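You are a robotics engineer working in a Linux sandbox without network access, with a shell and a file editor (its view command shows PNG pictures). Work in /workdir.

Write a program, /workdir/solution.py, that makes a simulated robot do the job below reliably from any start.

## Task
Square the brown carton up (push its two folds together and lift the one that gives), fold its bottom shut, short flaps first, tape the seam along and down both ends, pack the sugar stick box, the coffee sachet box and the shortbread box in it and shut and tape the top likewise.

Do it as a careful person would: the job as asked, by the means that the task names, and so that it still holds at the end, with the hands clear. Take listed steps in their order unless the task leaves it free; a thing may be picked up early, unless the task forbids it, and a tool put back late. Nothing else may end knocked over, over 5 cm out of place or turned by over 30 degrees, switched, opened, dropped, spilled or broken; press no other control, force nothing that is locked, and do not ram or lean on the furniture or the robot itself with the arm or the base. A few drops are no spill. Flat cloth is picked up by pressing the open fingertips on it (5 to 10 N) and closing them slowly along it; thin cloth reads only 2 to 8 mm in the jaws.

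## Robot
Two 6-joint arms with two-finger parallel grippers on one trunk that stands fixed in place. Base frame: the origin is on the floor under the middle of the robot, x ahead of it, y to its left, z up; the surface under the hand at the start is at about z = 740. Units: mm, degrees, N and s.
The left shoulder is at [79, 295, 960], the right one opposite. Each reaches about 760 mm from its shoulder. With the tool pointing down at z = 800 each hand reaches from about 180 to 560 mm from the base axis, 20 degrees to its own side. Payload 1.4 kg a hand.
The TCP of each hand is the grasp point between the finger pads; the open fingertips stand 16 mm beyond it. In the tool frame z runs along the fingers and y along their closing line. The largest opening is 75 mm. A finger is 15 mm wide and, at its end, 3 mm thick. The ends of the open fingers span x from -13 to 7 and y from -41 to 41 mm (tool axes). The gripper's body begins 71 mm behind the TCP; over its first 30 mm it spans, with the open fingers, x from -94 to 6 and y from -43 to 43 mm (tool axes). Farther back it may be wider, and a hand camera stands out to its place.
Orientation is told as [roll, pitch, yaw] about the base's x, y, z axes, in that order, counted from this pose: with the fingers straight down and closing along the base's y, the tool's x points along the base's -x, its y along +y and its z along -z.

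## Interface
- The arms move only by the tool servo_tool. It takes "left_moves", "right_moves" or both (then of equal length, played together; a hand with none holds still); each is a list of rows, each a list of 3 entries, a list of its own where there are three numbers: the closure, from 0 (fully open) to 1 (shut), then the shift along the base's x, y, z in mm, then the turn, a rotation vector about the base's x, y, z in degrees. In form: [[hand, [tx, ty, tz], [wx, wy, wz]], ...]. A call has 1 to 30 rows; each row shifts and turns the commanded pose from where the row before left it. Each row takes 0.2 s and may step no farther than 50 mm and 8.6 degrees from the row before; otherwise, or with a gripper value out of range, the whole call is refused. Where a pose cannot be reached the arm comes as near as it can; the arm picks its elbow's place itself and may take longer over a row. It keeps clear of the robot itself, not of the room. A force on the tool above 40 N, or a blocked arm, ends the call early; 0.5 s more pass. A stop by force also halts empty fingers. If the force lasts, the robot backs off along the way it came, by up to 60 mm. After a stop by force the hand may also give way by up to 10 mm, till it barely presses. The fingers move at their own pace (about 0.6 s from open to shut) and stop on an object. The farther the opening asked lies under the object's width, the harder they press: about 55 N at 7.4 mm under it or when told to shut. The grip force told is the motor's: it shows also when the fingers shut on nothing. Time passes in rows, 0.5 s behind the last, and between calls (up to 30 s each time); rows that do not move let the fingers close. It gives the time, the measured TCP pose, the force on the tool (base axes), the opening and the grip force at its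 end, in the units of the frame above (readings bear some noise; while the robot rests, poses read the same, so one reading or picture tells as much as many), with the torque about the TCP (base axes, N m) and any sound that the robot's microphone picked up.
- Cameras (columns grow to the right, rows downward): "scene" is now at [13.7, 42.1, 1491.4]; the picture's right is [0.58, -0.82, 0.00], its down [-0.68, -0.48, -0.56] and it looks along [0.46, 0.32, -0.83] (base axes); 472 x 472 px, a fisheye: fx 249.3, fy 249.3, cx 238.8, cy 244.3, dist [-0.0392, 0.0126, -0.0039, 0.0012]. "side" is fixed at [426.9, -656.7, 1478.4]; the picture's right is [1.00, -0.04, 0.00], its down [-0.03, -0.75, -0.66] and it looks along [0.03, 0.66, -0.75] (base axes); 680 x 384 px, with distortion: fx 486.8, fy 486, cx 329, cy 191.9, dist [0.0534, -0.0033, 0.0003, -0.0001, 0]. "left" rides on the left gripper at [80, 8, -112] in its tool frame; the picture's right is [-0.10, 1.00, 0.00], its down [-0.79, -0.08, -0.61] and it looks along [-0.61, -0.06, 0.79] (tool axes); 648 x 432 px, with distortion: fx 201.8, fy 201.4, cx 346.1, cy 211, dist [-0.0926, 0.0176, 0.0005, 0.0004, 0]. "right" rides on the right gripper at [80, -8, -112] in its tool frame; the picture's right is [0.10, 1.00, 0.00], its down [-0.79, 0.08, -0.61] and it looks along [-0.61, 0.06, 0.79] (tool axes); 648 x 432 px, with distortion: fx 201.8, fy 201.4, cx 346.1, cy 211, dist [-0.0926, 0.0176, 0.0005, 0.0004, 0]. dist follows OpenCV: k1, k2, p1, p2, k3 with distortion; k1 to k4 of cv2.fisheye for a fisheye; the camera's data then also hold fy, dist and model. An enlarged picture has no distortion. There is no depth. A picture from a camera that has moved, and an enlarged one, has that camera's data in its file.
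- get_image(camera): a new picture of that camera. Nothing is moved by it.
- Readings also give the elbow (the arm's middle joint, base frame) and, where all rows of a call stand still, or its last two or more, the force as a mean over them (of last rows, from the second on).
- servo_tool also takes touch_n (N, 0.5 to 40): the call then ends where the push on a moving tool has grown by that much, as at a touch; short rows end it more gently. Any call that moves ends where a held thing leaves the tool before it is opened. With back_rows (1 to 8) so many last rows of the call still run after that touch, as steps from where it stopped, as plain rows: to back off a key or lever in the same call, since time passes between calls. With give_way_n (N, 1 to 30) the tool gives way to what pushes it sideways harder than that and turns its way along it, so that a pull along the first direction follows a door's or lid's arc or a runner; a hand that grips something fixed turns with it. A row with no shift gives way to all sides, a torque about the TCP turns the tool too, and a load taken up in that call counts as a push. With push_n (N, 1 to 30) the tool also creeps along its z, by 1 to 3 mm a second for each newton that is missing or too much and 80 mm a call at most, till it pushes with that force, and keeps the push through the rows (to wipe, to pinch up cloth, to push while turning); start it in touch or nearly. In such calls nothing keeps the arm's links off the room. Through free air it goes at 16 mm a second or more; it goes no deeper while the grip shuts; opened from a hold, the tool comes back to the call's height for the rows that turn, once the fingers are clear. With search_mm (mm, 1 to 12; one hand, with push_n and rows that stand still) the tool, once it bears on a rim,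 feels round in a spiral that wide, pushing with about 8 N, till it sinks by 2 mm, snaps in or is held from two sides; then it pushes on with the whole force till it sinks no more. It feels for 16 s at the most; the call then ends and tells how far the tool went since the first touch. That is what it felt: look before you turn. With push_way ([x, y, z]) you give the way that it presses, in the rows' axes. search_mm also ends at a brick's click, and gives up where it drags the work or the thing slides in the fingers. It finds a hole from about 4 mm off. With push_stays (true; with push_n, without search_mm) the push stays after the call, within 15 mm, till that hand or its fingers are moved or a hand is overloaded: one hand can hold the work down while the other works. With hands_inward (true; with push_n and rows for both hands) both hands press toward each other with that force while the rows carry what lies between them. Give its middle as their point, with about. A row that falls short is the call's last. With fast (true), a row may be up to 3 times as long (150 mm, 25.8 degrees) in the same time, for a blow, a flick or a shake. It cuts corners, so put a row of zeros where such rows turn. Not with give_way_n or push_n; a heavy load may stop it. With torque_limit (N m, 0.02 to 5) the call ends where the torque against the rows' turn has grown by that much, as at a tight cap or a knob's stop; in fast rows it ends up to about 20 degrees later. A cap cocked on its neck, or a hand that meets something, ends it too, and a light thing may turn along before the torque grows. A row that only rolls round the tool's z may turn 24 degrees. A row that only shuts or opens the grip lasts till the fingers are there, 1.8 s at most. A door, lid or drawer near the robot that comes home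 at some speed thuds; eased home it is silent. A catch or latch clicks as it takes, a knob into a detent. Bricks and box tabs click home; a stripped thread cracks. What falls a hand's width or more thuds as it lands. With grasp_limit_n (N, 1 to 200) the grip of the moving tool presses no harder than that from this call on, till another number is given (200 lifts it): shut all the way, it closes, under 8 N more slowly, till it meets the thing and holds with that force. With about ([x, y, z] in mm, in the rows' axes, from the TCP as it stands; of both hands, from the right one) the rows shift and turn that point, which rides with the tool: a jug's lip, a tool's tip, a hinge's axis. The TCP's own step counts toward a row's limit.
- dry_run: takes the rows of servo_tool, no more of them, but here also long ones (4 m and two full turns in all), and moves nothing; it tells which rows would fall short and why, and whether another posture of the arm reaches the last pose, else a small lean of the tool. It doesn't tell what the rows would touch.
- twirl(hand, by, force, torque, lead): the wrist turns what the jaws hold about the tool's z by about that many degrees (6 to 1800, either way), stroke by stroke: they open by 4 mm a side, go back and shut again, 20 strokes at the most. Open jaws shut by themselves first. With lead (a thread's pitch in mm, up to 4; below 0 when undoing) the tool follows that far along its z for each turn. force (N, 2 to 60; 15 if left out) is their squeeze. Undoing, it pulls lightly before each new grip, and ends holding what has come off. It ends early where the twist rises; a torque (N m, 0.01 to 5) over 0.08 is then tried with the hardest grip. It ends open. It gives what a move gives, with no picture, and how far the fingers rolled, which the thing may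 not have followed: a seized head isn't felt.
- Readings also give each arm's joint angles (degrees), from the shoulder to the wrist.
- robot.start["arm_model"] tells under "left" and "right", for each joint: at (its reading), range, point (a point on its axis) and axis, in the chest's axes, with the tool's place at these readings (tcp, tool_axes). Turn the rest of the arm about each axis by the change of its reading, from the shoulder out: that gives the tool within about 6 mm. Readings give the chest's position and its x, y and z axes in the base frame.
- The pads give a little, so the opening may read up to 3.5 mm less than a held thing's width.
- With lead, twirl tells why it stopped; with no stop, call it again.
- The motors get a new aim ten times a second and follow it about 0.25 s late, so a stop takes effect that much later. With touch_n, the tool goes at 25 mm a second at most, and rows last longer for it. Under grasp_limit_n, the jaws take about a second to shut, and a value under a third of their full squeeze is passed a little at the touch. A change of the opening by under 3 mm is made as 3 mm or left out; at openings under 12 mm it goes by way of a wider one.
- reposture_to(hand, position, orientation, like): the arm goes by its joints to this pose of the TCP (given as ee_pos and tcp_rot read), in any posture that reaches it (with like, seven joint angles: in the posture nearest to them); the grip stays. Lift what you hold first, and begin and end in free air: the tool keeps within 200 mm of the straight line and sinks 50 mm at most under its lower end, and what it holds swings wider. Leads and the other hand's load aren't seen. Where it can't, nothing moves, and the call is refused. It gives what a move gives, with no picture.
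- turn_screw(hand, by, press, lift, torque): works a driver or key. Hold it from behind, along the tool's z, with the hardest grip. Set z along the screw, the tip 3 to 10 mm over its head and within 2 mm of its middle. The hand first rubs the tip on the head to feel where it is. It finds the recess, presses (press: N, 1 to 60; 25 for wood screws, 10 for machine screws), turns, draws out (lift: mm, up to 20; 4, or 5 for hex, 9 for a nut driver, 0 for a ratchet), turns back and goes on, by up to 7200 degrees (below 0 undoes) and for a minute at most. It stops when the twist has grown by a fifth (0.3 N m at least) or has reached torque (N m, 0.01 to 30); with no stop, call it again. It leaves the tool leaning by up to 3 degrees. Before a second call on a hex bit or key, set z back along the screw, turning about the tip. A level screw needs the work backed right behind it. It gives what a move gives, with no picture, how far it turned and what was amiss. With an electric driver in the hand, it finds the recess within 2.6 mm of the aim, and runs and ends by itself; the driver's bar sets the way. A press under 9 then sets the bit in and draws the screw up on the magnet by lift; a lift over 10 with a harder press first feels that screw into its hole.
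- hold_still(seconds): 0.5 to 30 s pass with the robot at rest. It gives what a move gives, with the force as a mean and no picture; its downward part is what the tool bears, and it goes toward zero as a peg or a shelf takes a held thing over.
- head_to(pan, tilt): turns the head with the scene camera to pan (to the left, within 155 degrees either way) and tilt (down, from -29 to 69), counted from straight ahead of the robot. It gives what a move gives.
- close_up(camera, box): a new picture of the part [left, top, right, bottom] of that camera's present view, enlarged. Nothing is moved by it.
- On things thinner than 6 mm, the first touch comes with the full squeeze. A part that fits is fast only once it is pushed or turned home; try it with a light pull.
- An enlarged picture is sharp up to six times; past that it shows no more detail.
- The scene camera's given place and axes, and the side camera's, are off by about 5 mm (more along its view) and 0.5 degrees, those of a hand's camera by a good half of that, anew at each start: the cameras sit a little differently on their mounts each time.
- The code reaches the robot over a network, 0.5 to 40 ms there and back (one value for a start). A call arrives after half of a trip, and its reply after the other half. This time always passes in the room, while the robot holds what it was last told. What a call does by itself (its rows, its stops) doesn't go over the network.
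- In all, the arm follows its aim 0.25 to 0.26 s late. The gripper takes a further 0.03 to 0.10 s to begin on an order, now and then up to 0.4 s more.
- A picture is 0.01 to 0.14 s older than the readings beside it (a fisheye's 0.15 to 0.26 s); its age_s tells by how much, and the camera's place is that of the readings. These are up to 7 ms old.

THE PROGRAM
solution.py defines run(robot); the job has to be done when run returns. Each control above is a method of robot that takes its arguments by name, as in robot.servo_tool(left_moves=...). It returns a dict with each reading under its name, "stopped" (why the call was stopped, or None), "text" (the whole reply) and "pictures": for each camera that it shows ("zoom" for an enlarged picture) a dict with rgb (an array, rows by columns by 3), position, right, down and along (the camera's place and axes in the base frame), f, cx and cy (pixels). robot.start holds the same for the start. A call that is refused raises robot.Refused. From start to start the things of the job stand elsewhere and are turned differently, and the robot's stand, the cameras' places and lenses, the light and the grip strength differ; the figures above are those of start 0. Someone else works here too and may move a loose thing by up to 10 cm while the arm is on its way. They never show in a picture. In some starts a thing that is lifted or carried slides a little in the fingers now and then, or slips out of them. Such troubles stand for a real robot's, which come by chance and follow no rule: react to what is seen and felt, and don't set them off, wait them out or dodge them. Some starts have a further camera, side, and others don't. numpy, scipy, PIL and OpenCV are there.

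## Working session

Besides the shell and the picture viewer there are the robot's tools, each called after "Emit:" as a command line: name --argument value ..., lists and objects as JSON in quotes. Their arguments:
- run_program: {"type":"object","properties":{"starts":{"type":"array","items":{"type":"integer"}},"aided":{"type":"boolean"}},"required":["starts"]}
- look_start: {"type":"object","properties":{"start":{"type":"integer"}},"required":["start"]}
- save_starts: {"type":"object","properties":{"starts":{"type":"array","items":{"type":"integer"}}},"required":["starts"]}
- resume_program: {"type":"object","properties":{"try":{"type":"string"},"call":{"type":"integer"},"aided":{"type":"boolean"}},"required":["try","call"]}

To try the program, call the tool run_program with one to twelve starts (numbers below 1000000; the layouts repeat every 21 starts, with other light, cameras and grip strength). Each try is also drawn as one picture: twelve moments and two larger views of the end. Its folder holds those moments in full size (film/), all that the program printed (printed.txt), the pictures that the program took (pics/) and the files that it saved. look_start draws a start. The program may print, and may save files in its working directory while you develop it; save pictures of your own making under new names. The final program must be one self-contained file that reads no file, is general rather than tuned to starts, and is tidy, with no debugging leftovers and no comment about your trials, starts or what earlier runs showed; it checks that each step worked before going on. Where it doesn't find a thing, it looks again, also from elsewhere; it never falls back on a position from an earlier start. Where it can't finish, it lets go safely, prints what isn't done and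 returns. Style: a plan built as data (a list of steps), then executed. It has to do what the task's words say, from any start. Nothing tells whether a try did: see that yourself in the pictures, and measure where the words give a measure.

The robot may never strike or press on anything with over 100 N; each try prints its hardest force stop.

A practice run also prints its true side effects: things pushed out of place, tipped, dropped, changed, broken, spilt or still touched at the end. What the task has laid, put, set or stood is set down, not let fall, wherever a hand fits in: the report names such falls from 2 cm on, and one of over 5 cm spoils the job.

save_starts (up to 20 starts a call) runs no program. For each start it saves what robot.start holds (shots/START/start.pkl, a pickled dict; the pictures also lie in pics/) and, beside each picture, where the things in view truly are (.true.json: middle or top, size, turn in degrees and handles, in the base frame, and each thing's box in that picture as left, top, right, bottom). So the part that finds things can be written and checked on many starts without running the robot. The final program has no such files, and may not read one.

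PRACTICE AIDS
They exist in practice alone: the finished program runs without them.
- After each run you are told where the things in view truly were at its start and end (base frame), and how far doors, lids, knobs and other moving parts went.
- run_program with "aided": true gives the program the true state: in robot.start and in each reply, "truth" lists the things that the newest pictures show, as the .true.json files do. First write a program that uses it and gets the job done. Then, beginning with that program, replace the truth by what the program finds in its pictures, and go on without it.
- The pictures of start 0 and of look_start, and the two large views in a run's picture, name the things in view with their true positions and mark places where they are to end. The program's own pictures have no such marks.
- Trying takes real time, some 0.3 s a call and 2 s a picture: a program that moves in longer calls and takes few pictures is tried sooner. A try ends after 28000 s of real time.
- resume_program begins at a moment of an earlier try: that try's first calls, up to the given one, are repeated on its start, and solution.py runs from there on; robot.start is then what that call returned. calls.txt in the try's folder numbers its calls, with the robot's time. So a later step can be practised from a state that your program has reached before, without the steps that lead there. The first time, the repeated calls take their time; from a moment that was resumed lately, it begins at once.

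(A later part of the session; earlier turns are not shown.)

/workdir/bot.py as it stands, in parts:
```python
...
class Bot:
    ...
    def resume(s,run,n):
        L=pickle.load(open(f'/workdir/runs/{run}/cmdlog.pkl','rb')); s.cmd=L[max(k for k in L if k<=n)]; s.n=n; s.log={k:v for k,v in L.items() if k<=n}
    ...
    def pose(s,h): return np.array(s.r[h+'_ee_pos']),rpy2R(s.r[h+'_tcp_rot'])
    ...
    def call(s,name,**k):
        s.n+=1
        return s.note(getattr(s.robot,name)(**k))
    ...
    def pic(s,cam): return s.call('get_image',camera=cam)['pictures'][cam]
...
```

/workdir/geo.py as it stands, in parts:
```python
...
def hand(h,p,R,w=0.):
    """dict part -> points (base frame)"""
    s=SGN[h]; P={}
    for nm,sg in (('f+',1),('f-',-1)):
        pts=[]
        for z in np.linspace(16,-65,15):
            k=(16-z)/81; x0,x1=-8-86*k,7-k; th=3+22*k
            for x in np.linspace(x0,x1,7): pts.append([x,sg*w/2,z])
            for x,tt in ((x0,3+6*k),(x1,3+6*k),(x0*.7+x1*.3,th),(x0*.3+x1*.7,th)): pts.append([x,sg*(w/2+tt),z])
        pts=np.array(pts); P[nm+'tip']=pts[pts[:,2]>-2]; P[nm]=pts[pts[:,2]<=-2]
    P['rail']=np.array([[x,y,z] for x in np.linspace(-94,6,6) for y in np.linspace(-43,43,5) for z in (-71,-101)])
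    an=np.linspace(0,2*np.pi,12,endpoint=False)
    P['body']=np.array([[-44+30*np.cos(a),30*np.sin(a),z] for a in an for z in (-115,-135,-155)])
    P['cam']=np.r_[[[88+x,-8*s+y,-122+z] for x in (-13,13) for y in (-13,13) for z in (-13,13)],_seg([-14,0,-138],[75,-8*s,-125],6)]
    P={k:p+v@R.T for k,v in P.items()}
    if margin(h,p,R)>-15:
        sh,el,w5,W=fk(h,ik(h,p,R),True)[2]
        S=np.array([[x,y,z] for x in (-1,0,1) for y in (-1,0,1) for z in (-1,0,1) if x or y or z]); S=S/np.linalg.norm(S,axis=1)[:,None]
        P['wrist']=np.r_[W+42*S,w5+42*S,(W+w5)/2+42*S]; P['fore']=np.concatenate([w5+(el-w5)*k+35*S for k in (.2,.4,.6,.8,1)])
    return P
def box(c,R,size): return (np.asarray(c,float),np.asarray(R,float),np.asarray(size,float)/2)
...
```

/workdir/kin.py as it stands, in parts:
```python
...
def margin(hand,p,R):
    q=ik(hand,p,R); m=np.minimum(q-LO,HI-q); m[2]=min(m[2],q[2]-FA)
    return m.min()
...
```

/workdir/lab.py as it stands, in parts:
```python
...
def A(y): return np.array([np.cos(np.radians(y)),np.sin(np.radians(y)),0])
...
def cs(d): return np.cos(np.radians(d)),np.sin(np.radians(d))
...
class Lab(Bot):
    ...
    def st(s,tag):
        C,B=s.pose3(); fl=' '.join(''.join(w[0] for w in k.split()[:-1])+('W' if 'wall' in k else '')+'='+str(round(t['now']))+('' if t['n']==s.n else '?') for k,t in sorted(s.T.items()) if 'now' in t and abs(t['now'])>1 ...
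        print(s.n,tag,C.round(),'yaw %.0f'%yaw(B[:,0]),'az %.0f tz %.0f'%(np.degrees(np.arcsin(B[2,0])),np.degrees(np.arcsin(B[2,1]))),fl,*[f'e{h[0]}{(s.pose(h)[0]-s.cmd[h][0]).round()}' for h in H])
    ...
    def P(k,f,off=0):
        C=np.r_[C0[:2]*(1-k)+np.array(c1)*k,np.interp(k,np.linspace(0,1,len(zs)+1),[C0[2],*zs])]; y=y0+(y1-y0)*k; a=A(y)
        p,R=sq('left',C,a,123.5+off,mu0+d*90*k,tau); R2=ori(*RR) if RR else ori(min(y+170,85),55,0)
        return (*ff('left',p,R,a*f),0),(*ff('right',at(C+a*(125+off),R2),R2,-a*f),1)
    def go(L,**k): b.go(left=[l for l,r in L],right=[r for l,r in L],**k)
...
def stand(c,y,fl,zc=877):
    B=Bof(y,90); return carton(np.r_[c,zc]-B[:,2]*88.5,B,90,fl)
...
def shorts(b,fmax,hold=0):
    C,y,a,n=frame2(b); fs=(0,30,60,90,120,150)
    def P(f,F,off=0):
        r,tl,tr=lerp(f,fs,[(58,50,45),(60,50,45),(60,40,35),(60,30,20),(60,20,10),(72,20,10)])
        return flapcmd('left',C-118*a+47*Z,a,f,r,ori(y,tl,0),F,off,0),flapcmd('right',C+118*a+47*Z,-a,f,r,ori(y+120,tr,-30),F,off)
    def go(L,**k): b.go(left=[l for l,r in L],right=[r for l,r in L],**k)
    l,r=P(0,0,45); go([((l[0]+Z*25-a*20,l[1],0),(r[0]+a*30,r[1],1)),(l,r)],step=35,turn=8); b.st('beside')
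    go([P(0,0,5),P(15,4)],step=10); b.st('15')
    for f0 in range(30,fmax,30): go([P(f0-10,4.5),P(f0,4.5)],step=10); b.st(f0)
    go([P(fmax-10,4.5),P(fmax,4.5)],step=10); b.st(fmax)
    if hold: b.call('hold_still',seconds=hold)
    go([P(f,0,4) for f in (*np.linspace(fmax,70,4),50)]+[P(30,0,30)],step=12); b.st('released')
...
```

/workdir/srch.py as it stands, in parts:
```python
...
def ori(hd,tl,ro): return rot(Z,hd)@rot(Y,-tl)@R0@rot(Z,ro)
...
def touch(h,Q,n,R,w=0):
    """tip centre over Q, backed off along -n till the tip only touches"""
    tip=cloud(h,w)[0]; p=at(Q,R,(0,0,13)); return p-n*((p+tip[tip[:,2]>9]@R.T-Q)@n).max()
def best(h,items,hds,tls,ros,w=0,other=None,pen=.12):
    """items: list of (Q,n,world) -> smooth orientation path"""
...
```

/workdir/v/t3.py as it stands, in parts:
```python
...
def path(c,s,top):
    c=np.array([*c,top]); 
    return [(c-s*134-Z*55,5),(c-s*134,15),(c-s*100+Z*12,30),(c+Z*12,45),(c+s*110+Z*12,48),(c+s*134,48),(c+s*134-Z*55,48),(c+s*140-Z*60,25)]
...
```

Emit:
resume_program --try "042_start1" --call 47 --aided true

```text
start 1: the program ran to its end; ended at 193 s after 12 calls; force stops 0; side effects: order carton left bottom is still touched; order carton right bottom is still touched; order carton back bottom is still touched; picture: runs/043_start1/film.png
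truly, at the start (base frame, mm): brown carton middle [471.0, -60.0, 742.0], turned -88.0 degrees; sugar stick box middle [330.0, 179.0, 758.0], turned 31.0 degrees; brown carton inside top [427.0, -62.0, 828.0], turned -88.0 degrees; coffee sachet box middle [462.0, 197.0, 760.0], turned -97.0 degrees; shortbread box middle [582.0, 190.0, 757.0], turned 12.0 degrees; brown carton left bottom flap middle [380.0, -29.0, 749.0], turned to 0.0 degrees (shut 90.0, open 0.0); brown carton front bottom flap middle [377.0, -64.0, 742.0], turned to 0.0 degrees (shut 90.0, open 0.0); brown carton back bottom flap middle [384.0, -234.0, 752.0], turned to 0.0 degrees (shut 90.0, open 0.0); brown carton left wall middle [470.0, -25.0, 749.0], turned to 2.0 degrees (shut 90.0, open 0.0); brown carton right bottom flap middle [390.0, -269.0, 745.0], turned to -0.0 degrees (shut 90.0, open 0.0); brown carton back wall middle [478.0, -230.0, 752.0], turned to 178.0 degrees (shut 90.0, open 0.0); brown carton left top flap middle [559.0, -21.0, 749.0], turned to 0.0 degrees (shut 90.0, open 0.0); brown carton right wall middle [480.0, -265.0, 745.0], turned to 2.0 degrees (shut 90.0, open 0.0); brown carton front top flap middle [565.0, -56.0, 742.0], turned to 0.0 degrees (shut 90.0, open 0.0); brown carton back top flap middle [572.0, -226.0, 752.0], turned to 0.0 degrees (shut 90.0, open 0.0); brown carton right top flap middle [570.0, -261.0, 745.0], turned to -0.0 degrees (shut 90.0, open 0.0)
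truly, at the end (base frame, mm): brown carton middle [330.0, -185.0, 876.0], turned -44.0 degrees; sugar stick box middle [330.0, 179.0, 758.0], turned 31.0 degrees; brown carton inside top [391.0, -123.0, 921.0], turned -44.0 degrees; coffee sachet box middle [462.0, 198.0, 760.0], turned -96.0 degrees; shortbread box middle [582.0, 190.0, 757.0], turned 12.0 degrees; brown carton right bottom flap middle [484.0, -215.0, 965.0], turned to 14.0 degrees (shut 90.0, open 0.0); brown carton left bottom flap middle [321.0, -60.0, 966.0], turned to 11.1 degrees (shut 90.0, open 0.0); brown carton right wall middle [490.0, -224.0, 876.0], turned to 76.8 degrees (shut 90.0, open 0.0); brown carton left wall middle [316.0, -53.0, 876.0], turned to 76.8 degrees (shut 90.0, open 0.0); brown carton back bottom flap middle [476.0, -91.0, 970.0], turned to -1.0 degrees (shut 90.0, open 0.0); brown carton front bottom flap middle [330.0, -185.0, 970.0], turned to -0.3 degrees (shut 90.0, open 0.0); brown carton back wall middle [476.0, -91.0, 876.0], turned to 103.2 degrees (shut 90.0, open 0.0); brown carton left top flap middle [316.0, -53.0, 787.0], turned to -0.0 degrees (shut 90.0, open 0.0); brown carton right top flap middle [489.0, -224.0, 787.0], turned to 0.0 degrees (shut 90.0, open 0.0); brown carton back top flap middle [476.0, -92.0, 783.0], turned to 0.4 degrees (shut 90.0, open 0.0); brown carton front top flap middle [330.0, -184.0, 783.0], turned to 1.3 degrees (shut 90.0, open 0.0)
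truly, parts that move: brown carton left bottom flap turns from 90 (shut) to 0 (open) degrees: 0 at the start, 0 to 11.1 on the way, 11.1 at the end; brown carton front bottom flap turns from 90 (shut) to 0 (open) degrees: 0 at the start, -0.3 to 0.2 on the way, -0.3 at the end; brown carton back bottom flap turns from 90 (shut) to 0 (open) degrees: 0 at the start, -1 to 1 on the way, -1 at the end; brown carton left wall turns from 90 (shut) to 0 (open) degrees: 2 at the start, 2 to 80.1 on the way, 76.8 at the end; brown carton right bottom flap turns from 90 (shut) to 0 (open) degrees: -0 at the start, -0 to 14 on the way, 14 at the end; brown carton back wall turns from 90 (shut) to 0 (open) degrees: 178 at the start, 99.9 to 178 on the way, 103.2 at the end; brown carton left top flap turns from 90 (shut) to 0 (open) degrees: 0 at the start, 0 to 0 on the way, -0 at the end; brown carton right wall turns from 90 (shut) to 0 (open) degrees: 2 at the start, 2 to 80.1 on the way, 76.8 at the end
48 (0, 0, 20) [ 422. -124.  876.] yaw -56 az 0 tz -90 lW=80 el[-2.  2. -1.] er[ 1. -2. -2.]
     tips [array([-150.,   -1.,  104.]), array([154.,  -1., 103.])] walls [array([-122.,    0.]), array([122.,  -1.])] 75.1
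49 (0, 0, 10) [ 422. -124.  876.] yaw -56 az 0 tz -90 lW=80 el[-2.  3. -1.] er[ 1. -2. -2.]
     tips [array([-141.,   -0.,  104.]), array([143.,  -0., 103.])] walls [array([-122.,    0.]), array([122.,  -1.])] 75.1
50 (0, 0, 5) [ 422. -126.  876.] yaw -56 az 0 tz -90 lW=80 el[-2.  3. -1.] er[ 0. -2. -2.]
     tips [array([-136.,   -0.,  104.]), array([138.,  -1., 103.])] walls [array([-121.,   -0.]), array([123.,  -1.])] 75.1
53 (0, 0, 0) [ 422. -128.  876.] yaw -55 az 0 tz -90 lW=80 el[-2.  4. -1.] er[ 2. -3. -1.]
     tips [array([-132.,    0.,  104.]), array([135.,  -0., 104.])] walls [array([-120.,   -4.]), array([125.,  -1.])] 75.1
54 (3, 1, 0) [ 412. -131.  876.] yaw -50 az 0 tz -90 lb=3 lW=80 rb=4 el[-4.  5. -3.] er[ 5. -6. -1.]
     tips [array([-127.,    0.,  106.]), array([129.,   1., 104.])] walls [array([-121.,  -23.]), array([122.,  -0.])] 75.1
55 (6, 2, 0) [ 406. -134.  876.] yaw -47 az 0 tz -90 lb=6 lW=80 rb=7 el[-5.  7. -6.] er[ 7. -9. -0.]
     tips [array([-123.,   -1.,  106.]), array([123.,  -0., 104.])] walls [array([-121.,  -38.]), array([120.,  -1.])] 75.1
56 (10, 3, 0) [ 406. -135.  876.] yaw -47 az 0 tz -90 lb=9 lW=79 rb=11 el[-7.  9. -8.] er[ 11. -12.   1.]
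     tips [array([-118.,   -2.,  106.]), array([117.,   0., 103.])] walls [array([-121.,  -39.]), array([120.,  -0.])] 75.1
57 (15, 4, 0) [ 403. -138.  876.] yaw -45 az 0 tz -90 lb=11 lW=77 rb=14 el[ -9.  11. -11.] er[ 17. -17.   3.]
     tips [array([-114.,   -2.,  101.]), array([111.,   0., 102.])] walls [array([-119.,  -48.]), array([121.,   0.])] 75.1
59 held [ 403. -138.  876.] yaw -45 az 0 tz -90 lb=11 lW=77 rb=14 el[ -9.  11. -11.] er[ 17. -17.   4.]
     tips [array([-114.,   -2.,  102.]), array([111.,   0., 102.])] walls [array([-118.,  -48.]), array([121.,   0.])] 75.1
```

```bash
cd /workdir; cat > solution.py <<'E'
import sys; sys.path.insert(0,'/workdir')
from lab import *
def run(robot):
    b=Lab(robot); b.call('head_to',pan=-10,tilt=52); b.pic('scene')
    b.go(left=(np.array([250,400,1000.]),ori(0,0,0),0),step=45)
    for nm,key,R,g,F in (('shut vert wall','back wall',ori(0,0,0),1,6),('shut vert flap','back bottom flap',ori(0,0,0),1,6),('open 40 wall','back wall',ori(0,40,0),0,6),('shut 40 flap','back top flap',ori(0,40,0),1,6),('open vert wall','back wall',ori(0,0,0),0,6),('shut 45 roll wall','back wall',ori(0,45,60),1,6)):
        b.pic('scene'); Q=np.array(b.T[key]['centre'])+[0,60,2]; p=touch('right',Q,-Z,R,75*(1-g))
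        b.go(right=[(p+Z*50,R,g),(p+Z*8,R,g)],step=35,turn=8)
        b.go(right=(*ff('right',p,R,-Z*F),g),step=8); c0=np.array(b.T['back wall']['centre']); p0=b.pose('right')[0]; out=[]
        for d in (15,30,45):
            b.go(right=(*ff('right',p-Y*d*(1 if g else -1),R,-Z*F),g),step=5); out.append(((b.pose('right')[0]-p0).round(),(np.array(b.T['back wall']['centre'])-c0)[:2]))
        print(nm,*out)
        b.go(right=(b.pose('right')[0]+Z*60,R,g))
E
```

```text
(no output)
```

Emit:
run_program --starts '[1]' --aided true

```text
start 1: the program ran to its end; ended at 53 s after 45 calls; force stops 0; side effects: none; picture: runs/044_start1/film.png
truly, at the start (base frame, mm): brown carton middle [471.0, -60.0, 742.0], turned -88.0 degrees; sugar stick box middle [330.0, 179.0, 758.0], turned 31.0 degrees; brown carton inside top [427.0, -62.0, 828.0], turned -88.0 degrees; coffee sachet box middle [462.0, 197.0, 760.0], turned -97.0 degrees; shortbread box middle [582.0, 190.0, 757.0], turned 12.0 degrees; brown carton left bottom flap middle [380.0, -29.0, 749.0], turned to 0.0 degrees (shut 90.0, open 0.0); brown carton front bottom flap middle [377.0, -64.0, 742.0], turned to 0.0 degrees (shut 90.0, open 0.0); brown carton back bottom flap middle [384.0, -234.0, 752.0], turned to 0.0 degrees (shut 90.0, open 0.0); brown carton left wall middle [470.0, -25.0, 749.0], turned to 2.0 degrees (shut 90.0, open 0.0); brown carton right bottom flap middle [390.0, -269.0, 745.0], turned to -0.0 degrees (shut 90.0, open 0.0); brown carton back wall middle [478.0, -230.0, 752.0], turned to 178.0 degrees (shut 90.0, open 0.0); brown carton left top flap middle [559.0, -21.0, 749.0], turned to 0.0 degrees (shut 90.0, open 0.0); brown carton right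 wall middle [480.0, -265.0, 745.0], turned to 2.0 degrees (shut 90.0, open 0.0); brown carton front top flap middle [565.0, -56.0, 742.0], turned to 0.0 degrees (shut 90.0, open 0.0); brown carton back top flap middle [572.0, -226.0, 752.0], turned to 0.0 degrees (shut 90.0, open 0.0); brown carton right top flap middle [570.0, -261.0, 745.0], turned to -0.0 degrees (shut 90.0, open 0.0)
truly, at the end (base frame, mm): brown carton middle [482.0, -85.0, 742.0], turned -89.0 degrees; sugar stick box middle [330.0, 179.0, 758.0], turned 31.0 degrees; brown carton inside top [437.0, -86.0, 828.0], turned -89.0 degrees; coffee sachet box middle [462.0, 197.0, 760.0], turned -97.0 degrees; shortbread box middle [582.0, 190.0, 757.0], turned 12.0 degrees; brown carton back wall middle [486.0, -255.0, 752.0], turned to 178.0 degrees (shut 90.0, open 0.0); brown carton back bottom flap middle [392.0, -257.0, 751.0], turned to 0.4 degrees (shut 90.0, open 0.0); brown carton right wall middle [487.0, -290.0, 745.0], turned to 2.0 degrees (shut 90.0, open 0.0); brown carton right bottom flap middle [397.0, -292.0, 745.0], turned to -0.0 degrees (shut 90.0, open 0.0); brown carton back top flap middle [580.0, -253.0, 751.0], turned to 0.4 degrees (shut 90.0, open 0.0); brown carton right top flap middle [577.0, -288.0, 745.0], turned to 0.0 degrees (shut 90.0, open 0.0); brown carton front bottom flap middle [388.0, -88.0, 742.0], turned to 0.0 degrees (shut 90.0, open 0.0); brown carton left wall middle [481.0, -50.0, 749.0], turned to 2.0 degrees (shut 90.0, open 0.0); brown carton front top flap middle [575.0, -83.0, 742.0], turned to 0.0 degrees (shut 90.0, open 0.0); brown carton left bottom flap middle [391.0, -52.0, 749.0], turned to 0.0 degrees (shut 90.0, open 0.0); brown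 carton left top flap middle [571.0, -48.0, 749.0], turned to 0.0 degrees (shut 90.0, open 0.0)
truly, parts that move: brown carton left bottom flap turns from 90 (shut) to 0 (open) degrees: 0 at the start, 0 to 0 on the way, 0 at the end; brown carton front bottom flap turns from 90 (shut) to 0 (open) degrees: 0 at the start, 0 to 0.1 on the way, 0 at the end; brown carton back bottom flap turns from 90 (shut) to 0 (open) degrees: 0 at the start, 0 to 0.5 on the way, 0.4 at the end; brown carton left wall turns from 90 (shut) to 0 (open) degrees: 2 at the start, 2 to 2 on the way, 2 at the end; brown carton right bottom flap turns from 90 (shut) to 0 (open) degrees: -0 at the start, -0.1 to -0 on the way, -0 at the end; brown carton back wall turns from 90 (shut) to 0 (open) degrees: 178 at the start, 178 to 178 on the way, 178 at the end; brown carton left top flap turns from 90 (shut) to 0 (open) degrees: 0 at the start, 0 to 0 on the way, 0 at the end; brown carton right wall turns from 90 (shut) to 0 (open) degrees: 2 at the start, 2 to 2 on the way, 2 at the end
shut vert wall (array([ 0., -2., -0.]), array([0., 0.])) (array([  1., -13.,  -0.]), array([ 0., -8.])) (array([  0., -27.,  -0.]), array([  0., -22.]))
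shut vert flap (array([ 1., -6.,  0.]), array([ 2., -2.])) (array([  2., -21.,   0.]), array([ 7., -8.])) (array([  2., -35.,  -0.]), array([ 11., -14.]))
open 40 wall (array([4., 9., 1.]), array([5., 7.])) (array([ 5., 24.,  1.]), array([ 7., 22.])) (array([ 7., 34.,  2.]), array([10., 30.]))
shut 40 flap (array([ 0., -2., -0.]), array([0., 0.])) (array([  4., -14.,  -0.]), array([ 0., -6.])) (array([  8., -29.,  -0.]), array([ -2., -13.]))
open vert wall (array([-0.,  4.,  0.]), array([0., 1.])) (array([-0., 17.,  0.]), array([ 0., 13.])) (array([-0., 30.,  0.]), array([ 0., 25.]))
shut 45 roll wall (array([ 1., -5.,  0.]), array([ 0., -1.])) (array([  2., -19.,  -0.]), array([  1., -14.])) (array([  3., -32.,  -0.]), array([  2., -26.]))
```

```bash
cd /workdir; cat > v/t9.py <<'E'
import sys; sys.path.insert(0,'/workdir')
from lab import *
for c,y in (((420,-125),-56),((410,-120),-70)):
  a=A(y); n=np.cross(Z,a); C=np.r_[c,0]
  for h,sg,k in (('left',1,'lb'),('right',-1,'rb')):
    items=[]
    for f,r in ((0,58),(30,60),(60,62),(90,60),(120,60),(150,72)):
        co,si=cs(f); d=Z*co+sg*a*si; m=-sg*a*co+Z*si; W=stand(c,y,{k:f})
        items.append((C-sg*118*a+924*Z+r*d+3*m,-m,W))
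    if h=='left': print(c,y,h,best(h,items,[y],range(0,81,5),(0,),75))
    else: print(c,y,h,best(h,items,range(40,141,10),range(0,81,10),(-120,-90,-60,-30,0,30,60,90)))
E
time python3 v/t9.py
```

```text
(420, -125) -56 left [((-56, 45, 0), 19), ((-56, 40, 0), 25), ((-56, 35, 0), 25), ((-56, 30, 0), 25), ((-56, 25, 0), 25), ((-56, 20, 0), 18)]
(420, -125) -56 right [((80, 60, 0), 11), ((80, 50, 0), 17), ((80, 40, 0), 17), ((90, 30, 0), 21), ((90, 20, 0), 17), ((90, 20, 0), 17)]
(410, -120) -70 left [((-70, 45, 0), 19), ((-70, 40, 0), 25), ((-70, 35, 0), 25), ((-70, 30, 0), 25), ((-70, 25, 0), 25), ((-70, 20, 0), 18)]
(410, -120) -70 right [((80, 60, 0), 14), ((80, 50, 0), 23), ((80, 40, 0), 21), ((80, 30, 0), 22), ((80, 20, 0), 19), ((80, 20, 0), 19)]
real	0m4.606s
user	0m4.741s
sys	0m0.060s
```

```bash
cd /workdir; python3 - <<'E'
s=open('lab.py').read()
s=s.replace("[(58,50,45),(60,50,45),(60,40,35),(60,30,20),(60,20,10),(72,20,10)]","[(56,70,65),(58,55,52),(60,42,40),(60,30,30),(60,22,20),(72,20,20)]")
s=s.replace("ori(y+120,tr,-30)","ori(80,tr,0)")
s=s.replace("go([P(0,0,5),P(15,4)],step=10); b.st('15')","go([P(0,0,5),P(5,1.5)],step=10); b.st('5'); go([P(15,4)],step=10); b.st('15')")
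open('lab.py','w').write(s)
E
cat > solution.py <<'E'
import sys; sys.path.insert(0,'/workdir')
from lab import *
def run(robot):
    b=Lab(robot); b.resume('040_start1',45)
    b.go(left=(np.array([310,70,1040.]),ori(-56,45,30),0),step=40,turn=8)
    shorts(b,125,10); b.pic('scene'); b.st('rest')
E
```

```text
(no output)
```

Emit:
resume_program --try "040_start1" --call 45 --aided true

```text
start 1: the program crashed; ended at 179 s after 1 calls; force stops 0; side effects: none; picture: runs/045_start1/film.png
truly, at the start (base frame, mm): brown carton middle [471.0, -60.0, 742.0], turned -88.0 degrees; sugar stick box middle [330.0, 179.0, 758.0], turned 31.0 degrees; brown carton inside top [427.0, -62.0, 828.0], turned -88.0 degrees; coffee sachet box middle [462.0, 197.0, 760.0], turned -97.0 degrees; shortbread box middle [582.0, 190.0, 757.0], turned 12.0 degrees; brown carton left bottom flap middle [380.0, -29.0, 749.0], turned to 0.0 degrees (shut 90.0, open 0.0); brown carton front bottom flap middle [377.0, -64.0, 742.0], turned to 0.0 degrees (shut 90.0, open 0.0); brown carton back bottom flap middle [384.0, -234.0, 752.0], turned to 0.0 degrees (shut 90.0, open 0.0); brown carton left wall middle [470.0, -25.0, 749.0], turned to 2.0 degrees (shut 90.0, open 0.0); brown carton right bottom flap middle [390.0, -269.0, 745.0], turned to -0.0 degrees (shut 90.0, open 0.0); brown carton back wall middle [478.0, -230.0, 752.0], turned to 178.0 degrees (shut 90.0, open 0.0); brown carton left top flap middle [559.0, -21.0, 749.0], turned to 0.0 degrees (shut 90.0, open 0.0); brown carton right wall middle [480.0, -265.0, 745.0], turned to 2.0 degrees (shut 90.0, open 0.0); brown carton front top flap middle [565.0, -56.0, 742.0], turned to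 0.0 degrees (shut 90.0, open 0.0); brown carton back top flap middle [572.0, -226.0, 752.0], turned to 0.0 degrees (shut 90.0, open 0.0); brown carton right top flap middle [570.0, -261.0, 745.0], turned to -0.0 degrees (shut 90.0, open 0.0)
truly, at the end (base frame, mm): brown carton middle [342.0, -160.0, 876.0], turned -56.0 degrees; sugar stick box middle [330.0, 179.0, 758.0], turned 31.0 degrees; brown carton inside top [415.0, -112.0, 921.0], turned -56.0 degrees; coffee sachet box middle [462.0, 198.0, 760.0], turned -96.0 degrees; shortbread box middle [582.0, 190.0, 757.0], turned 12.0 degrees; brown carton left bottom flap middle [354.0, -23.0, 966.0], turned to 0.0 degrees (shut 90.0, open 0.0); brown carton left wall middle [354.0, -23.0, 876.0], turned to 80.0 degrees (shut 90.0, open 0.0); brown carton front bottom flap middle [343.0, -160.0, 970.0], turned to 0.2 degrees (shut 90.0, open 0.0); brown carton back bottom flap middle [500.0, -90.0, 970.0], turned to 1.0 degrees (shut 90.0, open 0.0); brown carton right bottom flap middle [489.0, -226.0, 966.0], turned to -0.0 degrees (shut 90.0, open 0.0); brown carton left top flap middle [354.0, -23.0, 787.0], turned to -0.0 degrees (shut 90.0, open 0.0); brown carton right wall middle [489.0, -226.0, 876.0], turned to 80.0 degrees (shut 90.0, open 0.0); brown carton back wall middle [501.0, -89.0, 876.0], turned to 100.0 degrees (shut 90.0, open 0.0); brown carton front top flap middle [343.0, -159.0, 783.0], turned to 1.4 degrees (shut 90.0, open 0.0); brown carton right top flap middle [489.0, -226.0, 787.0], turned to 0.0 degrees (shut 90.0, open 0.0); brown carton back top flap middle [501.0, -89.0, 783.0], turned to 0.4 degrees (shut 90.0, open 0.0)
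truly, parts that move: brown carton left bottom flap turns from 90 (shut) to 0 (open) degrees: 0 at the start, 0 to 0 on the way, 0 at the end; brown carton front bottom flap turns from 90 (shut) to 0 (open) degrees: 0 at the start, 0 to 0.2 on the way, 0.2 at the end; brown carton back bottom flap turns from 90 (shut) to 0 (open) degrees: 0 at the start, 0 to 1 on the way, 1 at the end; brown carton left wall turns from 90 (shut) to 0 (open) degrees: 2 at the start, 2 to 80 on the way, 80 at the end; brown carton right bottom flap turns from 90 (shut) to 0 (open) degrees: -0 at the start, -0 to -0 on the way, -0 at the end; brown carton back wall turns from 90 (shut) to 0 (open) degrees: 178 at the start, 100 to 178 on the way, 100 at the end; brown carton left top flap turns from 90 (shut) to 0 (open) degrees: 0 at the start, 0 to 0 on the way, -0 at the end; brown carton right wall turns from 90 (shut) to 0 (open) degrees: 2 at the start, 2 to 80 on the way, 80 at the end
Traceback (most recent call last):
  File "solution.py", line 6, in run
    shorts(b,125,10); b.pic('scene'); b.st('rest')
    ~~~~~~^^^^^^^^^^
  File "/workdir/lab.py", line 67, in shorts
    l,r=P(0,0,45); go([((l[0]+Z*25-a*20,l[1],0),(r[0]+a*30,r[1],1)),(l,r)],step=35,turn=8); b.st('beside')
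        ~^^^^^^^^
  File "/workdir/lab.py", line 65, in P
    return flapcmd('left',C-118*a+47*Z,a,f,r,ori(y,tl,0),F,off,0),flapcmd('right',C+118*a+47*Z,-a,f,r,ori(80,tr,0),F,off)
                                                                  ~~~~~~~^^^^^^^^^^^^^^^^^^^^^^^^^^^^^^^^^^^^^^^^^^^^^^^^
  File "/workdir/lab.py", line 60, in flapcmd
    return (*ff(h,touch(h,hinge+r*d+(2+off)*m,-m,R,75*(1-g)),R,-m*F*72/r),g)
             ~~^^^^^^^^^^^^^^^^^^^^^^^^^^^^^^^^^^^^^^^^^^^^^^^^^^^^^^^^^^
  File "/workdir/kin.py", line 55, in ff
    assert margin(h,p,R)>0,('ik',h,p,ik(h,p,R))
           ^^^^^^^^^^^^^^^
AssertionError: ('ik', 'right', array([ 514.4, -278.9,  984.5]), array([-14.2,  44.5,  54.9,  89.5,  25.3, -99.8]))
```

```bash
cd /workdir; sed -i "s/P\[nm+'tip'\]=pts\[pts\[:,2\]>-2\]; P\[nm\]=pts\[pts\[:,2\]<=-2\]/P[nm+'tip']=pts[pts[:,2]>9]; P[nm]=pts[pts[:,2]<=9]/" geo.py; cat > v/t9.py <<'E'
import sys; sys.path.insert(0,'/workdir')
from lab import *
from geo import box
for c,y in (((420,-125),-56),((410,-120),-70),((410,-120),-85)):
  a=A(y); n=np.cross(Z,a); C=np.r_[c,0]
  for h,sg,k in (('left',1,'lb'),('right',-1,'rb')):
    items=[]
    for f,r in ((0,52),(30,56),(60,60),(90,60),(120,60),(150,72)):
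        co,si=cs(f); d=Z*co+sg*a*si; m=-sg*a*co+Z*si; W=stand(c,y,{k:f}); Hh=C-sg*120*a+924*Z
        W[k]=box(Hh+50*d,np.c_[n,d,m],(164,100,.1))
        items.append((Hh+r*d+.5*m,-m,W))
    if h=='left': print(c,y,h,best(h,items,[y],range(0,81,5),(0,),75))
    else: print(c,y,h,best(h,items,range(20,141,10),range(0,81,10),(-120,-90,-60,-30,0,30,60,90)))
E
time python3 v/t9.py
```

```text
(420, -125) -56 left [((-56, 55, 0), 19), ((-56, 50, 0), 25), ((-56, 45, 0), 25), ((-56, 35, 0), 25), ((-56, 25, 0), 25), ((-56, 15, 0), 24)]
(420, -125) -56 right [((80, 60, 0), 16), ((80, 40, 0), 18), ((80, 30, 0), 21), ((80, 20, 0), 21), ((90, 20, 0), 17), ((90, 20, 0), 17)]
(410, -120) -70 left [((-70, 55, 0), 19), ((-70, 45, 0), 25), ((-70, 35, 0), 25), ((-70, 30, 0), 25), ((-70, 20, 0), 25), ((-70, 15, 0), 24)]
(410, -120) -70 right [((80, 60, 0), 15), ((80, 50, 0), 23), ((80, 40, 0), 20), ((80, 30, 0), 21), ((80, 20, 0), 19), ((80, 20, 0), 18)]
(410, -120) -85 left [((-85, 55, 0), 19), ((-85, 50, 0), 25), ((-85, 40, 0), 25), ((-85, 30, 0), 25), ((-85, 25, 0), 25), ((-85, 15, 0), 24)]
(410, -120) -85 right [((70, 60, 0), 24), ((70, 50, 0), 25), ((70, 40, 0), 23), ((70, 30, 0), 23), ((70, 20, 0), 22), ((70, 20, 0), 17)]
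real	0m9.472s
user	0m9.498s
sys	0m0.092s
```

```bash
cd /workdir; python3 - <<'E'
s=open('lab.py').read()
s=s.replace("[(56,70,65),(58,55,52),(60,42,40),(60,30,30),(60,22,20),(72,20,20)]","[(50,68,60),(56,55,47),(60,42,37),(60,30,28),(60,22,20),(72,18,20)]")
s=s.replace("l,r=P(0,0,45); go([((l[0]+Z*25-a*20,l[1],0),(r[0]+a*30,r[1],1)),(l,r)]","l,r=P(0,0,28); go([((l[0]+Z*25-a*20,l[1],0),(r[0]+a*30-Z*30-n*40,r[1],1)),(l,r)]")
s=s.replace("ori(80,tr,0)","ori(76,tr,0)")
open('lab.py','w').write(s)
E
echo
```

```text
(no output)
```

Emit:
resume_program --try "040_start1" --call 45 --aided true

```text
start 1: the program ran to its end; ended at 206 s after 12 calls; force stops 0; side effects: none; picture: runs/046_start1/film.png
truly, at the start (base frame, mm): brown carton middle [471.0, -60.0, 742.0], turned -88.0 degrees; sugar stick box middle [330.0, 179.0, 758.0], turned 31.0 degrees; brown carton inside top [427.0, -62.0, 828.0], turned -88.0 degrees; coffee sachet box middle [462.0, 197.0, 760.0], turned -97.0 degrees; shortbread box middle [582.0, 190.0, 757.0], turned 12.0 degrees; brown carton left bottom flap middle [380.0, -29.0, 749.0], turned to 0.0 degrees (shut 90.0, open 0.0); brown carton front bottom flap middle [377.0, -64.0, 742.0], turned to 0.0 degrees (shut 90.0, open 0.0); brown carton back bottom flap middle [384.0, -234.0, 752.0], turned to 0.0 degrees (shut 90.0, open 0.0); brown carton left wall middle [470.0, -25.0, 749.0], turned to 2.0 degrees (shut 90.0, open 0.0); brown carton right bottom flap middle [390.0, -269.0, 745.0], turned to -0.0 degrees (shut 90.0, open 0.0); brown carton back wall middle [478.0, -230.0, 752.0], turned to 178.0 degrees (shut 90.0, open 0.0); brown carton left top flap middle [559.0, -21.0, 749.0],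 turned to 0.0 degrees (shut 90.0, open 0.0); brown carton right wall middle [480.0, -265.0, 745.0], turned to 2.0 degrees (shut 90.0, open 0.0); brown carton front top flap middle [565.0, -56.0, 742.0], turned to 0.0 degrees (shut 90.0, open 0.0); brown carton back top flap middle [572.0, -226.0, 752.0], turned to 0.0 degrees (shut 90.0, open 0.0); brown carton right top flap middle [570.0, -261.0, 745.0], turned to -0.0 degrees (shut 90.0, open 0.0)
truly, at the end (base frame, mm): brown carton middle [343.0, -221.0, 876.0], turned 3.0 degrees; sugar stick box middle [330.0, 179.0, 758.0], turned 31.0 degrees; brown carton inside top [339.0, -134.0, 921.0], turned 3.0 degrees; coffee sachet box middle [462.0, 198.0, 760.0], turned -96.0 degrees; shortbread box middle [582.0, 190.0, 757.0], turned 12.0 degrees; brown carton right bottom flap middle [519.0, -149.0, 966.0], turned to 5.3 degrees (shut 90.0, open 0.0); brown carton back bottom flap middle [458.0, -90.0, 970.0], turned to -2.1 degrees (shut 90.0, open 0.0); brown carton front bottom flap middle [343.0, -222.0, 970.0], turned to -0.9 degrees (shut 90.0, open 0.0); brown carton right wall middle [522.0, -152.0, 876.0], turned to 44.7 degrees (shut 90.0, open 0.0); brown carton left bottom flap middle [280.0, -161.0, 966.0], turned to 1.4 degrees (shut 90.0, open 0.0); brown carton back wall middle [458.0, -92.0, 876.0], turned to 135.3 degrees (shut 90.0, open 0.0); brown carton left wall middle [280.0, -161.0, 876.0], turned to 44.7 degrees (shut 90.0, open 0.0); brown carton right top flap middle [522.0, -152.0, 787.0], turned to 0.0 degrees (shut 90.0, open 0.0); brown carton back top flap middle [458.0, -92.0, 783.0], turned to 0.2 degrees (shut 90.0, open 0.0); brown carton left top flap middle [280.0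, -161.0, 787.0], turned to -0.0 degrees (shut 90.0, open 0.0); brown carton front top flap middle [343.0, -221.0, 783.0], turned to -0.8 degrees (shut 90.0, open 0.0)
truly, parts that move: brown carton left bottom flap turns from 90 (shut) to 0 (open) degrees: 0 at the start, 0 to 12.7 on the way, 1.4 at the end; brown carton front bottom flap turns from 90 (shut) to 0 (open) degrees: 0 at the start, -9.8 to 0.2 on the way, -0.9 at the end; brown carton back bottom flap turns from 90 (shut) to 0 (open) degrees: 0 at the start, -12.7 to 1 on the way, -2.1 at the end; brown carton left wall turns from 90 (shut) to 0 (open) degrees: 2 at the start, 2 to 80 on the way, 44.7 at the end; brown carton right bottom flap turns from 90 (shut) to 0 (open) degrees: -0 at the start, -0 to 20.7 on the way, 5.3 at the end; brown carton back wall turns from 90 (shut) to 0 (open) degrees: 178 at the start, 100 to 178 on the way, 135.3 at the end; brown carton left top flap turns from 90 (shut) to 0 (open) degrees: 0 at the start, 0 to 0 on the way, -0 at the end; brown carton right wall turns from 90 (shut) to 0 (open) degrees: 2 at the start, 2 to 80 on the way, 44.7 at the end
47 beside [ 422. -124.  876.] yaw -56 az 0 tz -90 lW=80 el[1. 1. 3.] er[-2. -1. -4.]
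48 5 [ 410. -134.  876.] yaw -47 az 0 tz -90 lb=4 lW=80 rb=4 el[-2.  3. -4.] er[ 5. -6. -2.]
49 15 [ 406. -136.  876.] yaw -43 az 0 tz -90 lb=12 lW=76 rb=13 el[-5.  7. -6.] er[ 17. -15.  -1.]
50 30 [ 406. -143.  876.] yaw -39 az 0 tz -90 bb=-5 fb=-2 lb=13 lW=71 rb=21 el[-14.   8.  -4.] er[ 28. -19.   5.]
51 60 [ 379. -163.  876.] yaw -13 az 0 tz -90 bb=-12 fb=-3 lb=8 lW=51 rb=20 el[-14.   8.  -4.] er[ 34. -11.  19.]
52 90 [ 382. -151.  876.] yaw 1 az 0 tz -90 bb=-10 fb=-6 lb=8 lW=22 rb=12 el[ -9. -11.  23.] er[24. -3. 17.]
53 120 [ 384. -150.  876.] yaw 3 az 0 tz -90 bb=-12 fb=-10 ft=-3 lb=11 lW=19 rb=13 el[ -3. -25.  50.] er[17.  2. 37.]
54 125 [ 383. -150.  876.] yaw 3 az 0 tz -90 bb=-13 fb=-10 ft=-3 lb=11 lW=18 rb=14 el[ -2. -26.  54.] er[18.  3. 40.]
56 released [ 401. -156.  876.] yaw 2 az 0 tz -90 bb=-2 lW=45 rb=5 el[-1. -1. -1.] er[ 0. -0.  1.]
57 rest [ 401. -156.  876.] yaw 2 az 0 tz -90 bb=-2 lW=45 rb=5 el[-1. -1. -1.] er[ 0. -0.  1.]
```

```bash
cd /workdir; cat > solution.py <<'E'
import sys; sys.path.insert(0,'/workdir')
from lab import *
def run(robot):
    b=Lab(robot); b.call('head_to',pan=-10,tilt=52); b.pic('scene')
    b.go(right=(np.array([250,-400,1000.]),ori(0,0,0),0),step=45)
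    for nm,key,R,g,F,D in (('shut vert short flap','left bottom flap',ori(0,0,0),1,6,X),('open 40 short flap','left top flap',ori(0,40,0),0,6,-X),('shut vert short wall','left wall',ori(0,0,0),1,6,X),('light','left wall',ori(0,0,0),1,2,-X)):
        b.pic('scene'); Q=np.array(b.T[key]['centre'])+[0,-55,2.5]; p=touch('left',Q,-Z,R,75*(1-g))
        b.go(left=[(p+Z*50,R,g),(p+Z*8,R,g)],step=35,turn=8)
        b.go(left=(*ff('left',p,R,-Z*F),g),step=8); c0=np.array(b.T[key]['centre']); p0=b.pose('left')[0]; out=[]
        for d in (15,30,45):
            b.go(left=(*ff('left',p+D*d,R,-Z*F),g),step=5); out.append(((b.pose('left')[0]-p0).round(),(np.array(b.T[key]['centre'])-c0)[:2]))
        print(nm,*out)
        b.go(left=(b.pose('left')[0]+Z*60,R,g))
E
```

```text
(no output)
```

Emit:
run_program --starts '[1]' --aided true

```text
start 1: the program crashed; ended at 8 s after 6 calls; force stops 0; side effects: order carton left bottom is still touched; picture: runs/047_start1/film.png
truly, at the start (base frame, mm): brown carton middle [471.0, -60.0, 742.0], turned -88.0 degrees; sugar stick box middle [330.0, 179.0, 758.0], turned 31.0 degrees; brown carton inside top [427.0, -62.0, 828.0], turned -88.0 degrees; coffee sachet box middle [462.0, 197.0, 760.0], turned -97.0 degrees; shortbread box middle [582.0, 190.0, 757.0], turned 12.0 degrees; brown carton left bottom flap middle [380.0, -29.0, 749.0], turned to 0.0 degrees (shut 90.0, open 0.0); brown carton front bottom flap middle [377.0, -64.0, 742.0], turned to 0.0 degrees (shut 90.0, open 0.0); brown carton back bottom flap middle [384.0, -234.0, 752.0], turned to 0.0 degrees (shut 90.0, open 0.0); brown carton left wall middle [470.0, -25.0, 749.0], turned to 2.0 degrees (shut 90.0, open 0.0);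 brown carton right bottom flap middle [390.0, -269.0, 745.0], turned to -0.0 degrees (shut 90.0, open 0.0); brown carton back wall middle [478.0, -230.0, 752.0], turned to 178.0 degrees (shut 90.0, open 0.0); brown carton left top flap middle [559.0, -21.0, 749.0], turned to 0.0 degrees (shut 90.0, open 0.0); brown carton right wall middle [480.0, -265.0, 745.0], turned to 2.0 degrees (shut 90.0, open 0.0); brown carton front top flap middle [565.0, -56.0, 742.0], turned to 0.0 degrees (shut 90.0, open 0.0); brown carton back top flap middle [572.0, -226.0, 752.0], turned to 0.0 degrees (shut 90.0, open 0.0); brown carton right top flap middle [570.0, -261.0, 745.0], turned to -0.0 degrees (shut 90.0, open 0.0)
truly, at the end (base frame, mm): brown carton middle [471.0, -60.0, 742.0], turned -88.0 degrees; sugar stick box middle [330.0, 179.0, 758.0], turned 31.0 degrees; brown carton inside top [427.0, -62.0, 828.0], turned -88.0 degrees; coffee sachet box middle [462.0, 197.0, 760.0], turned -97.0 degrees; shortbread box middle [582.0, 190.0, 757.0], turned 12.0 degrees; brown carton front bottom flap middle [377.0, -64.0, 742.0], turned to -0.0 degrees (shut 90.0, open 0.0); brown carton left bottom flap middle [380.0, -29.0, 748.0], turned to 0.4 degrees (shut 90.0, open 0.0); brown carton left wall middle [470.0, -25.0, 749.0], turned to 2.0 degrees (shut 90.0, open 0.0); brown carton back bottom flap middle [384.0, -234.0, 752.0], turned to 0.0 degrees (shut 90.0, open 0.0); brown carton back wall middle [478.0, -230.0, 752.0], turned to 178.0 degrees (shut 90.0, open 0.0); brown carton front top flap middle [565.0, -56.0, 742.0], turned to 0.0 degrees (shut 90.0, open 0.0); brown carton left top flap middle [559.0, -21.0, 749.0], turned to 0.0 degrees (shut 90.0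, open 0.0); brown carton right bottom flap middle [390.0, -269.0, 745.0], turned to -0.0 degrees (shut 90.0, open 0.0); brown carton right wall middle [480.0, -265.0, 745.0], turned to 2.0 degrees (shut 90.0, open 0.0); brown carton back top flap middle [572.0, -226.0, 752.0], turned to 0.0 degrees (shut 90.0, open 0.0); brown carton right top flap middle [570.0, -261.0, 745.0], turned to -0.0 degrees (shut 90.0, open 0.0)
truly, parts that move: brown carton left bottom flap turns from 90 (shut) to 0 (open) degrees: 0 at the start, 0 to 0.4 on the way, 0.4 at the end; brown carton front bottom flap turns from 90 (shut) to 0 (open) degrees: 0 at the start, 0 to 0 on the way, -0 at the end; brown carton back bottom flap turns from 90 (shut) to 0 (open) degrees: 0 at the start, 0 to 0 on the way, 0 at the end; brown carton left wall turns from 90 (shut) to 0 (open) degrees: 2 at the start, 2 to 2 on the way, 2 at the end; brown carton right bottom flap turns from 90 (shut) to 0 (open) degrees: -0 at the start, -0 to -0 on the way, -0 at the end; brown carton back wall turns from 90 (shut) to 0 (open) degrees: 178 at the start, 178 to 178 on the way, 178 at the end; brown carton left top flap turns from 90 (shut) to 0 (open) degrees: 0 at the start, 0 to 0 on the way, 0 at the end; brown carton right wall turns from 90 (shut) to 0 (open) degrees: 2 at the start, 2 to 2 on the way, 2 at the end
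!! margin  left -15.9 9 12 [46.5 90.  -2.2  0.  90.  46.5]
Traceback (most recent call last):
  File "solution.py", line 11, in run
    b.go(left=(*ff('left',p+D*d,R,-Z*F),g),step=5); out.append(((b.pose('left')[0]-p0).round(),(np.array(b.T[key]['centre'])-c0)[:2]))
                ~~^^^^^^^^^^^^^^^^^^^^^
  File "/workdir/kin.py", line 55, in ff
    assert margin(h,p,R)>0,('ik',h,p,ik(h,p,R))
           ^^^^^^^^^^^^^^^
AssertionError: ('ik', 'left', array([395. , -84. , 767.5]), array([45.4, 90. , -5.5,  0. , 90. , 45.4]))
```

```bash
cd /workdir; sed -i "s/\[0,-55,2.5\]/[0,-20,2.5]/; s/ori(0,0,0),1,6,X/ori(-40,30,0),1,6,X/g; s/ori(0,0,0),1,2/ori(-40,30,0),1,2/; s/ori(0,40,0),0,6/ori(-40,45,0),0,6/" solution.py
```

```text
(no output)
```

Emit:
run_program --starts '[1]' --aided true

```text
start 1: the program ran to its end; ended at 36 s after 31 calls; force stops 0; side effects: none; picture: runs/048_start1/film.png
truly, at the start (base frame, mm): brown carton middle [471.0, -60.0, 742.0], turned -88.0 degrees; sugar stick box middle [330.0, 179.0, 758.0], turned 31.0 degrees; brown carton inside top [427.0, -62.0, 828.0], turned -88.0 degrees; coffee sachet box middle [462.0, 197.0, 760.0], turned -97.0 degrees; shortbread box middle [582.0, 190.0, 757.0], turned 12.0 degrees; brown carton left bottom flap middle [380.0, -29.0, 749.0], turned to 0.0 degrees (shut 90.0, open 0.0); brown carton front bottom flap middle [377.0, -64.0, 742.0], turned to 0.0 degrees (shut 90.0, open 0.0); brown carton back bottom flap middle [384.0, -234.0, 752.0], turned to 0.0 degrees (shut 90.0, open 0.0); brown carton left wall middle [470.0, -25.0, 749.0], turned to 2.0 degrees (shut 90.0, open 0.0); brown carton right bottom flap middle [390.0, -269.0, 745.0], turned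 to -0.0 degrees (shut 90.0, open 0.0); brown carton back wall middle [478.0, -230.0, 752.0], turned to 178.0 degrees (shut 90.0, open 0.0); brown carton left top flap middle [559.0, -21.0, 749.0], turned to 0.0 degrees (shut 90.0, open 0.0); brown carton right wall middle [480.0, -265.0, 745.0], turned to 2.0 degrees (shut 90.0, open 0.0); brown carton front top flap middle [565.0, -56.0, 742.0], turned to 0.0 degrees (shut 90.0, open 0.0); brown carton back top flap middle [572.0, -226.0, 752.0], turned to 0.0 degrees (shut 90.0, open 0.0); brown carton right top flap middle [570.0, -261.0, 745.0], turned to -0.0 degrees (shut 90.0, open 0.0)
truly, at the end (base frame, mm): brown carton middle [494.0, -76.0, 742.0], turned -83.0 degrees; sugar stick box middle [330.0, 179.0, 758.0], turned 31.0 degrees; brown carton inside top [450.0, -82.0, 828.0], turned -83.0 degrees; coffee sachet box middle [462.0, 197.0, 760.0], turned -97.0 degrees; shortbread box middle [582.0, 190.0, 757.0], turned 12.0 degrees; brown carton left wall middle [490.0, -42.0, 749.0], turned to 2.0 degrees (shut 90.0, open 0.0); brown carton left bottom flap middle [400.0, -52.0, 748.0], turned to 0.2 degrees (shut 90.0, open 0.0); brown carton front bottom flap middle [401.0, -88.0, 742.0], turned to 0.0 degrees (shut 90.0, open 0.0); brown carton left top flap middle [579.0, -31.0, 748.0], turned to 0.2 degrees (shut 90.0, open 0.0); brown carton front top flap middle [587.0, -65.0, 742.0], turned to 0.0 degrees (shut 90.0, open 0.0); brown carton back wall middle [514.0, -245.0, 752.0], turned to 178.0 degrees (shut 90.0, open 0.0); brown carton back bottom flap middle [421.0, -256.0, 752.0], turned to 0.0 degrees (shut 90.0, open 0.0); brown carton back top flap middle [607.0, -234.0, 752.0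], turned to 0.0 degrees (shut 90.0, open 0.0); brown carton right wall middle [518.0, -280.0, 745.0], turned to 2.0 degrees (shut 90.0, open 0.0); brown carton right bottom flap middle [429.0, -291.0, 745.0], turned to -0.0 degrees (shut 90.0, open 0.0); brown carton right top flap middle [608.0, -269.0, 745.0], turned to -0.0 degrees (shut 90.0, open 0.0)
truly, parts that move: brown carton left bottom flap turns from 90 (shut) to 0 (open) degrees: 0 at the start, 0 to 0.4 on the way, 0.2 at the end; brown carton front bottom flap turns from 90 (shut) to 0 (open) degrees: 0 at the start, 0 to 0 on the way, 0 at the end; brown carton back bottom flap turns from 90 (shut) to 0 (open) degrees: 0 at the start, 0 to 0 on the way, 0 at the end; brown carton left wall turns from 90 (shut) to 0 (open) degrees: 2 at the start, 2 to 2 on the way, 2 at the end; brown carton right bottom flap turns from 90 (shut) to 0 (open) degrees: -0 at the start, -0 to -0 on the way, -0 at the end; brown carton back wall turns from 90 (shut) to 0 (open) degrees: 178 at the start, 178 to 178 on the way, 178 at the end; brown carton left top flap turns from 90 (shut) to 0 (open) degrees: 0 at the start, 0 to 0.3 on the way, 0.2 at the end; brown carton right wall turns from 90 (shut) to 0 (open) degrees: 2 at the start, 2 to 2 on the way, 2 at the end
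shut vert short flap (array([ 2.,  1., -0.]), array([0., 0.])) (array([19., -3., -0.]), array([17., -5.])) (array([34., -6.,  0.]), array([31., -7.]))
open 40 short flap (array([-7., -5.,  1.]), array([0., 0.])) (array([-12.,   2.,   1.]), array([0., 1.])) (array([-34.,  -3.,   1.]), array([-8.,  1.]))
shut vert short wall (array([ 5., -1., -1.]), array([ 5., -1.])) (array([19., -5., -1.]), array([18., -5.])) (array([33., -7., -1.]), array([32., -8.]))
light (array([-3., -1.,  0.]), array([-2.,  0.])) (array([-18.,  -1.,   1.]), array([-14.,   1.])) (array([-33.,  -1.,   0.]), array([-28.,   1.]))
```

```bash
cd /workdir; cat > solution.py <<'E'
import sys; sys.path.insert(0,'/workdir')
from lab import *
def run(robot):
    b=Lab(robot); b.call('head_to',pan=-10,tilt=52); b.pic('scene')
    b.go(left=(np.array([250,400,1000.]),ori(0,0,0),0),step=45); D=X
    for nm,R,g in [(f'flare {k} {g}',rot(X,k)@ori(-90,0,0),g) for k,g in ((10,1),(22,1),(22,0),(35,1))]+[(f'straight {k} {g}',ori(70,k,0),g) for k,g in ((22,0),(45,0),(65,1))]+[(f'outer {k}',rot(X,k)@ori(0,0,0),1) for k in (25,55)]:
        key='back wall'; F=8; D=-D
        b.pic('scene'); Q=np.array(b.T[key]['centre'])+[0,40,2.5]; p=touch('right',Q,-Z,R,75*(1-g))
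        if margin('right',p,R)<5: print(nm,'no'); continue
        b.go(right=[(p+Z*50,R,g),(p+Z*8,R,g)],step=35,turn=8)
        b.go(right=(*ff('right',p,R,-Z*F),g),step=8); c0=np.array(b.T[key]['centre']); p0=b.pose('right')[0]; out=[]
        for d in (20,40):
            b.go(right=(*ff('right',p+D*d,R,-Z*F+D*3),g),step=5); out.append(((b.pose('right')[0]-p0).round(),(np.array(b.T[key]['centre'])-c0)[:2]))
        print(nm,*out)
        b.go(right=(b.pose('right')[0]+Z*60,R,g))
E
```

```text
(no output)
```

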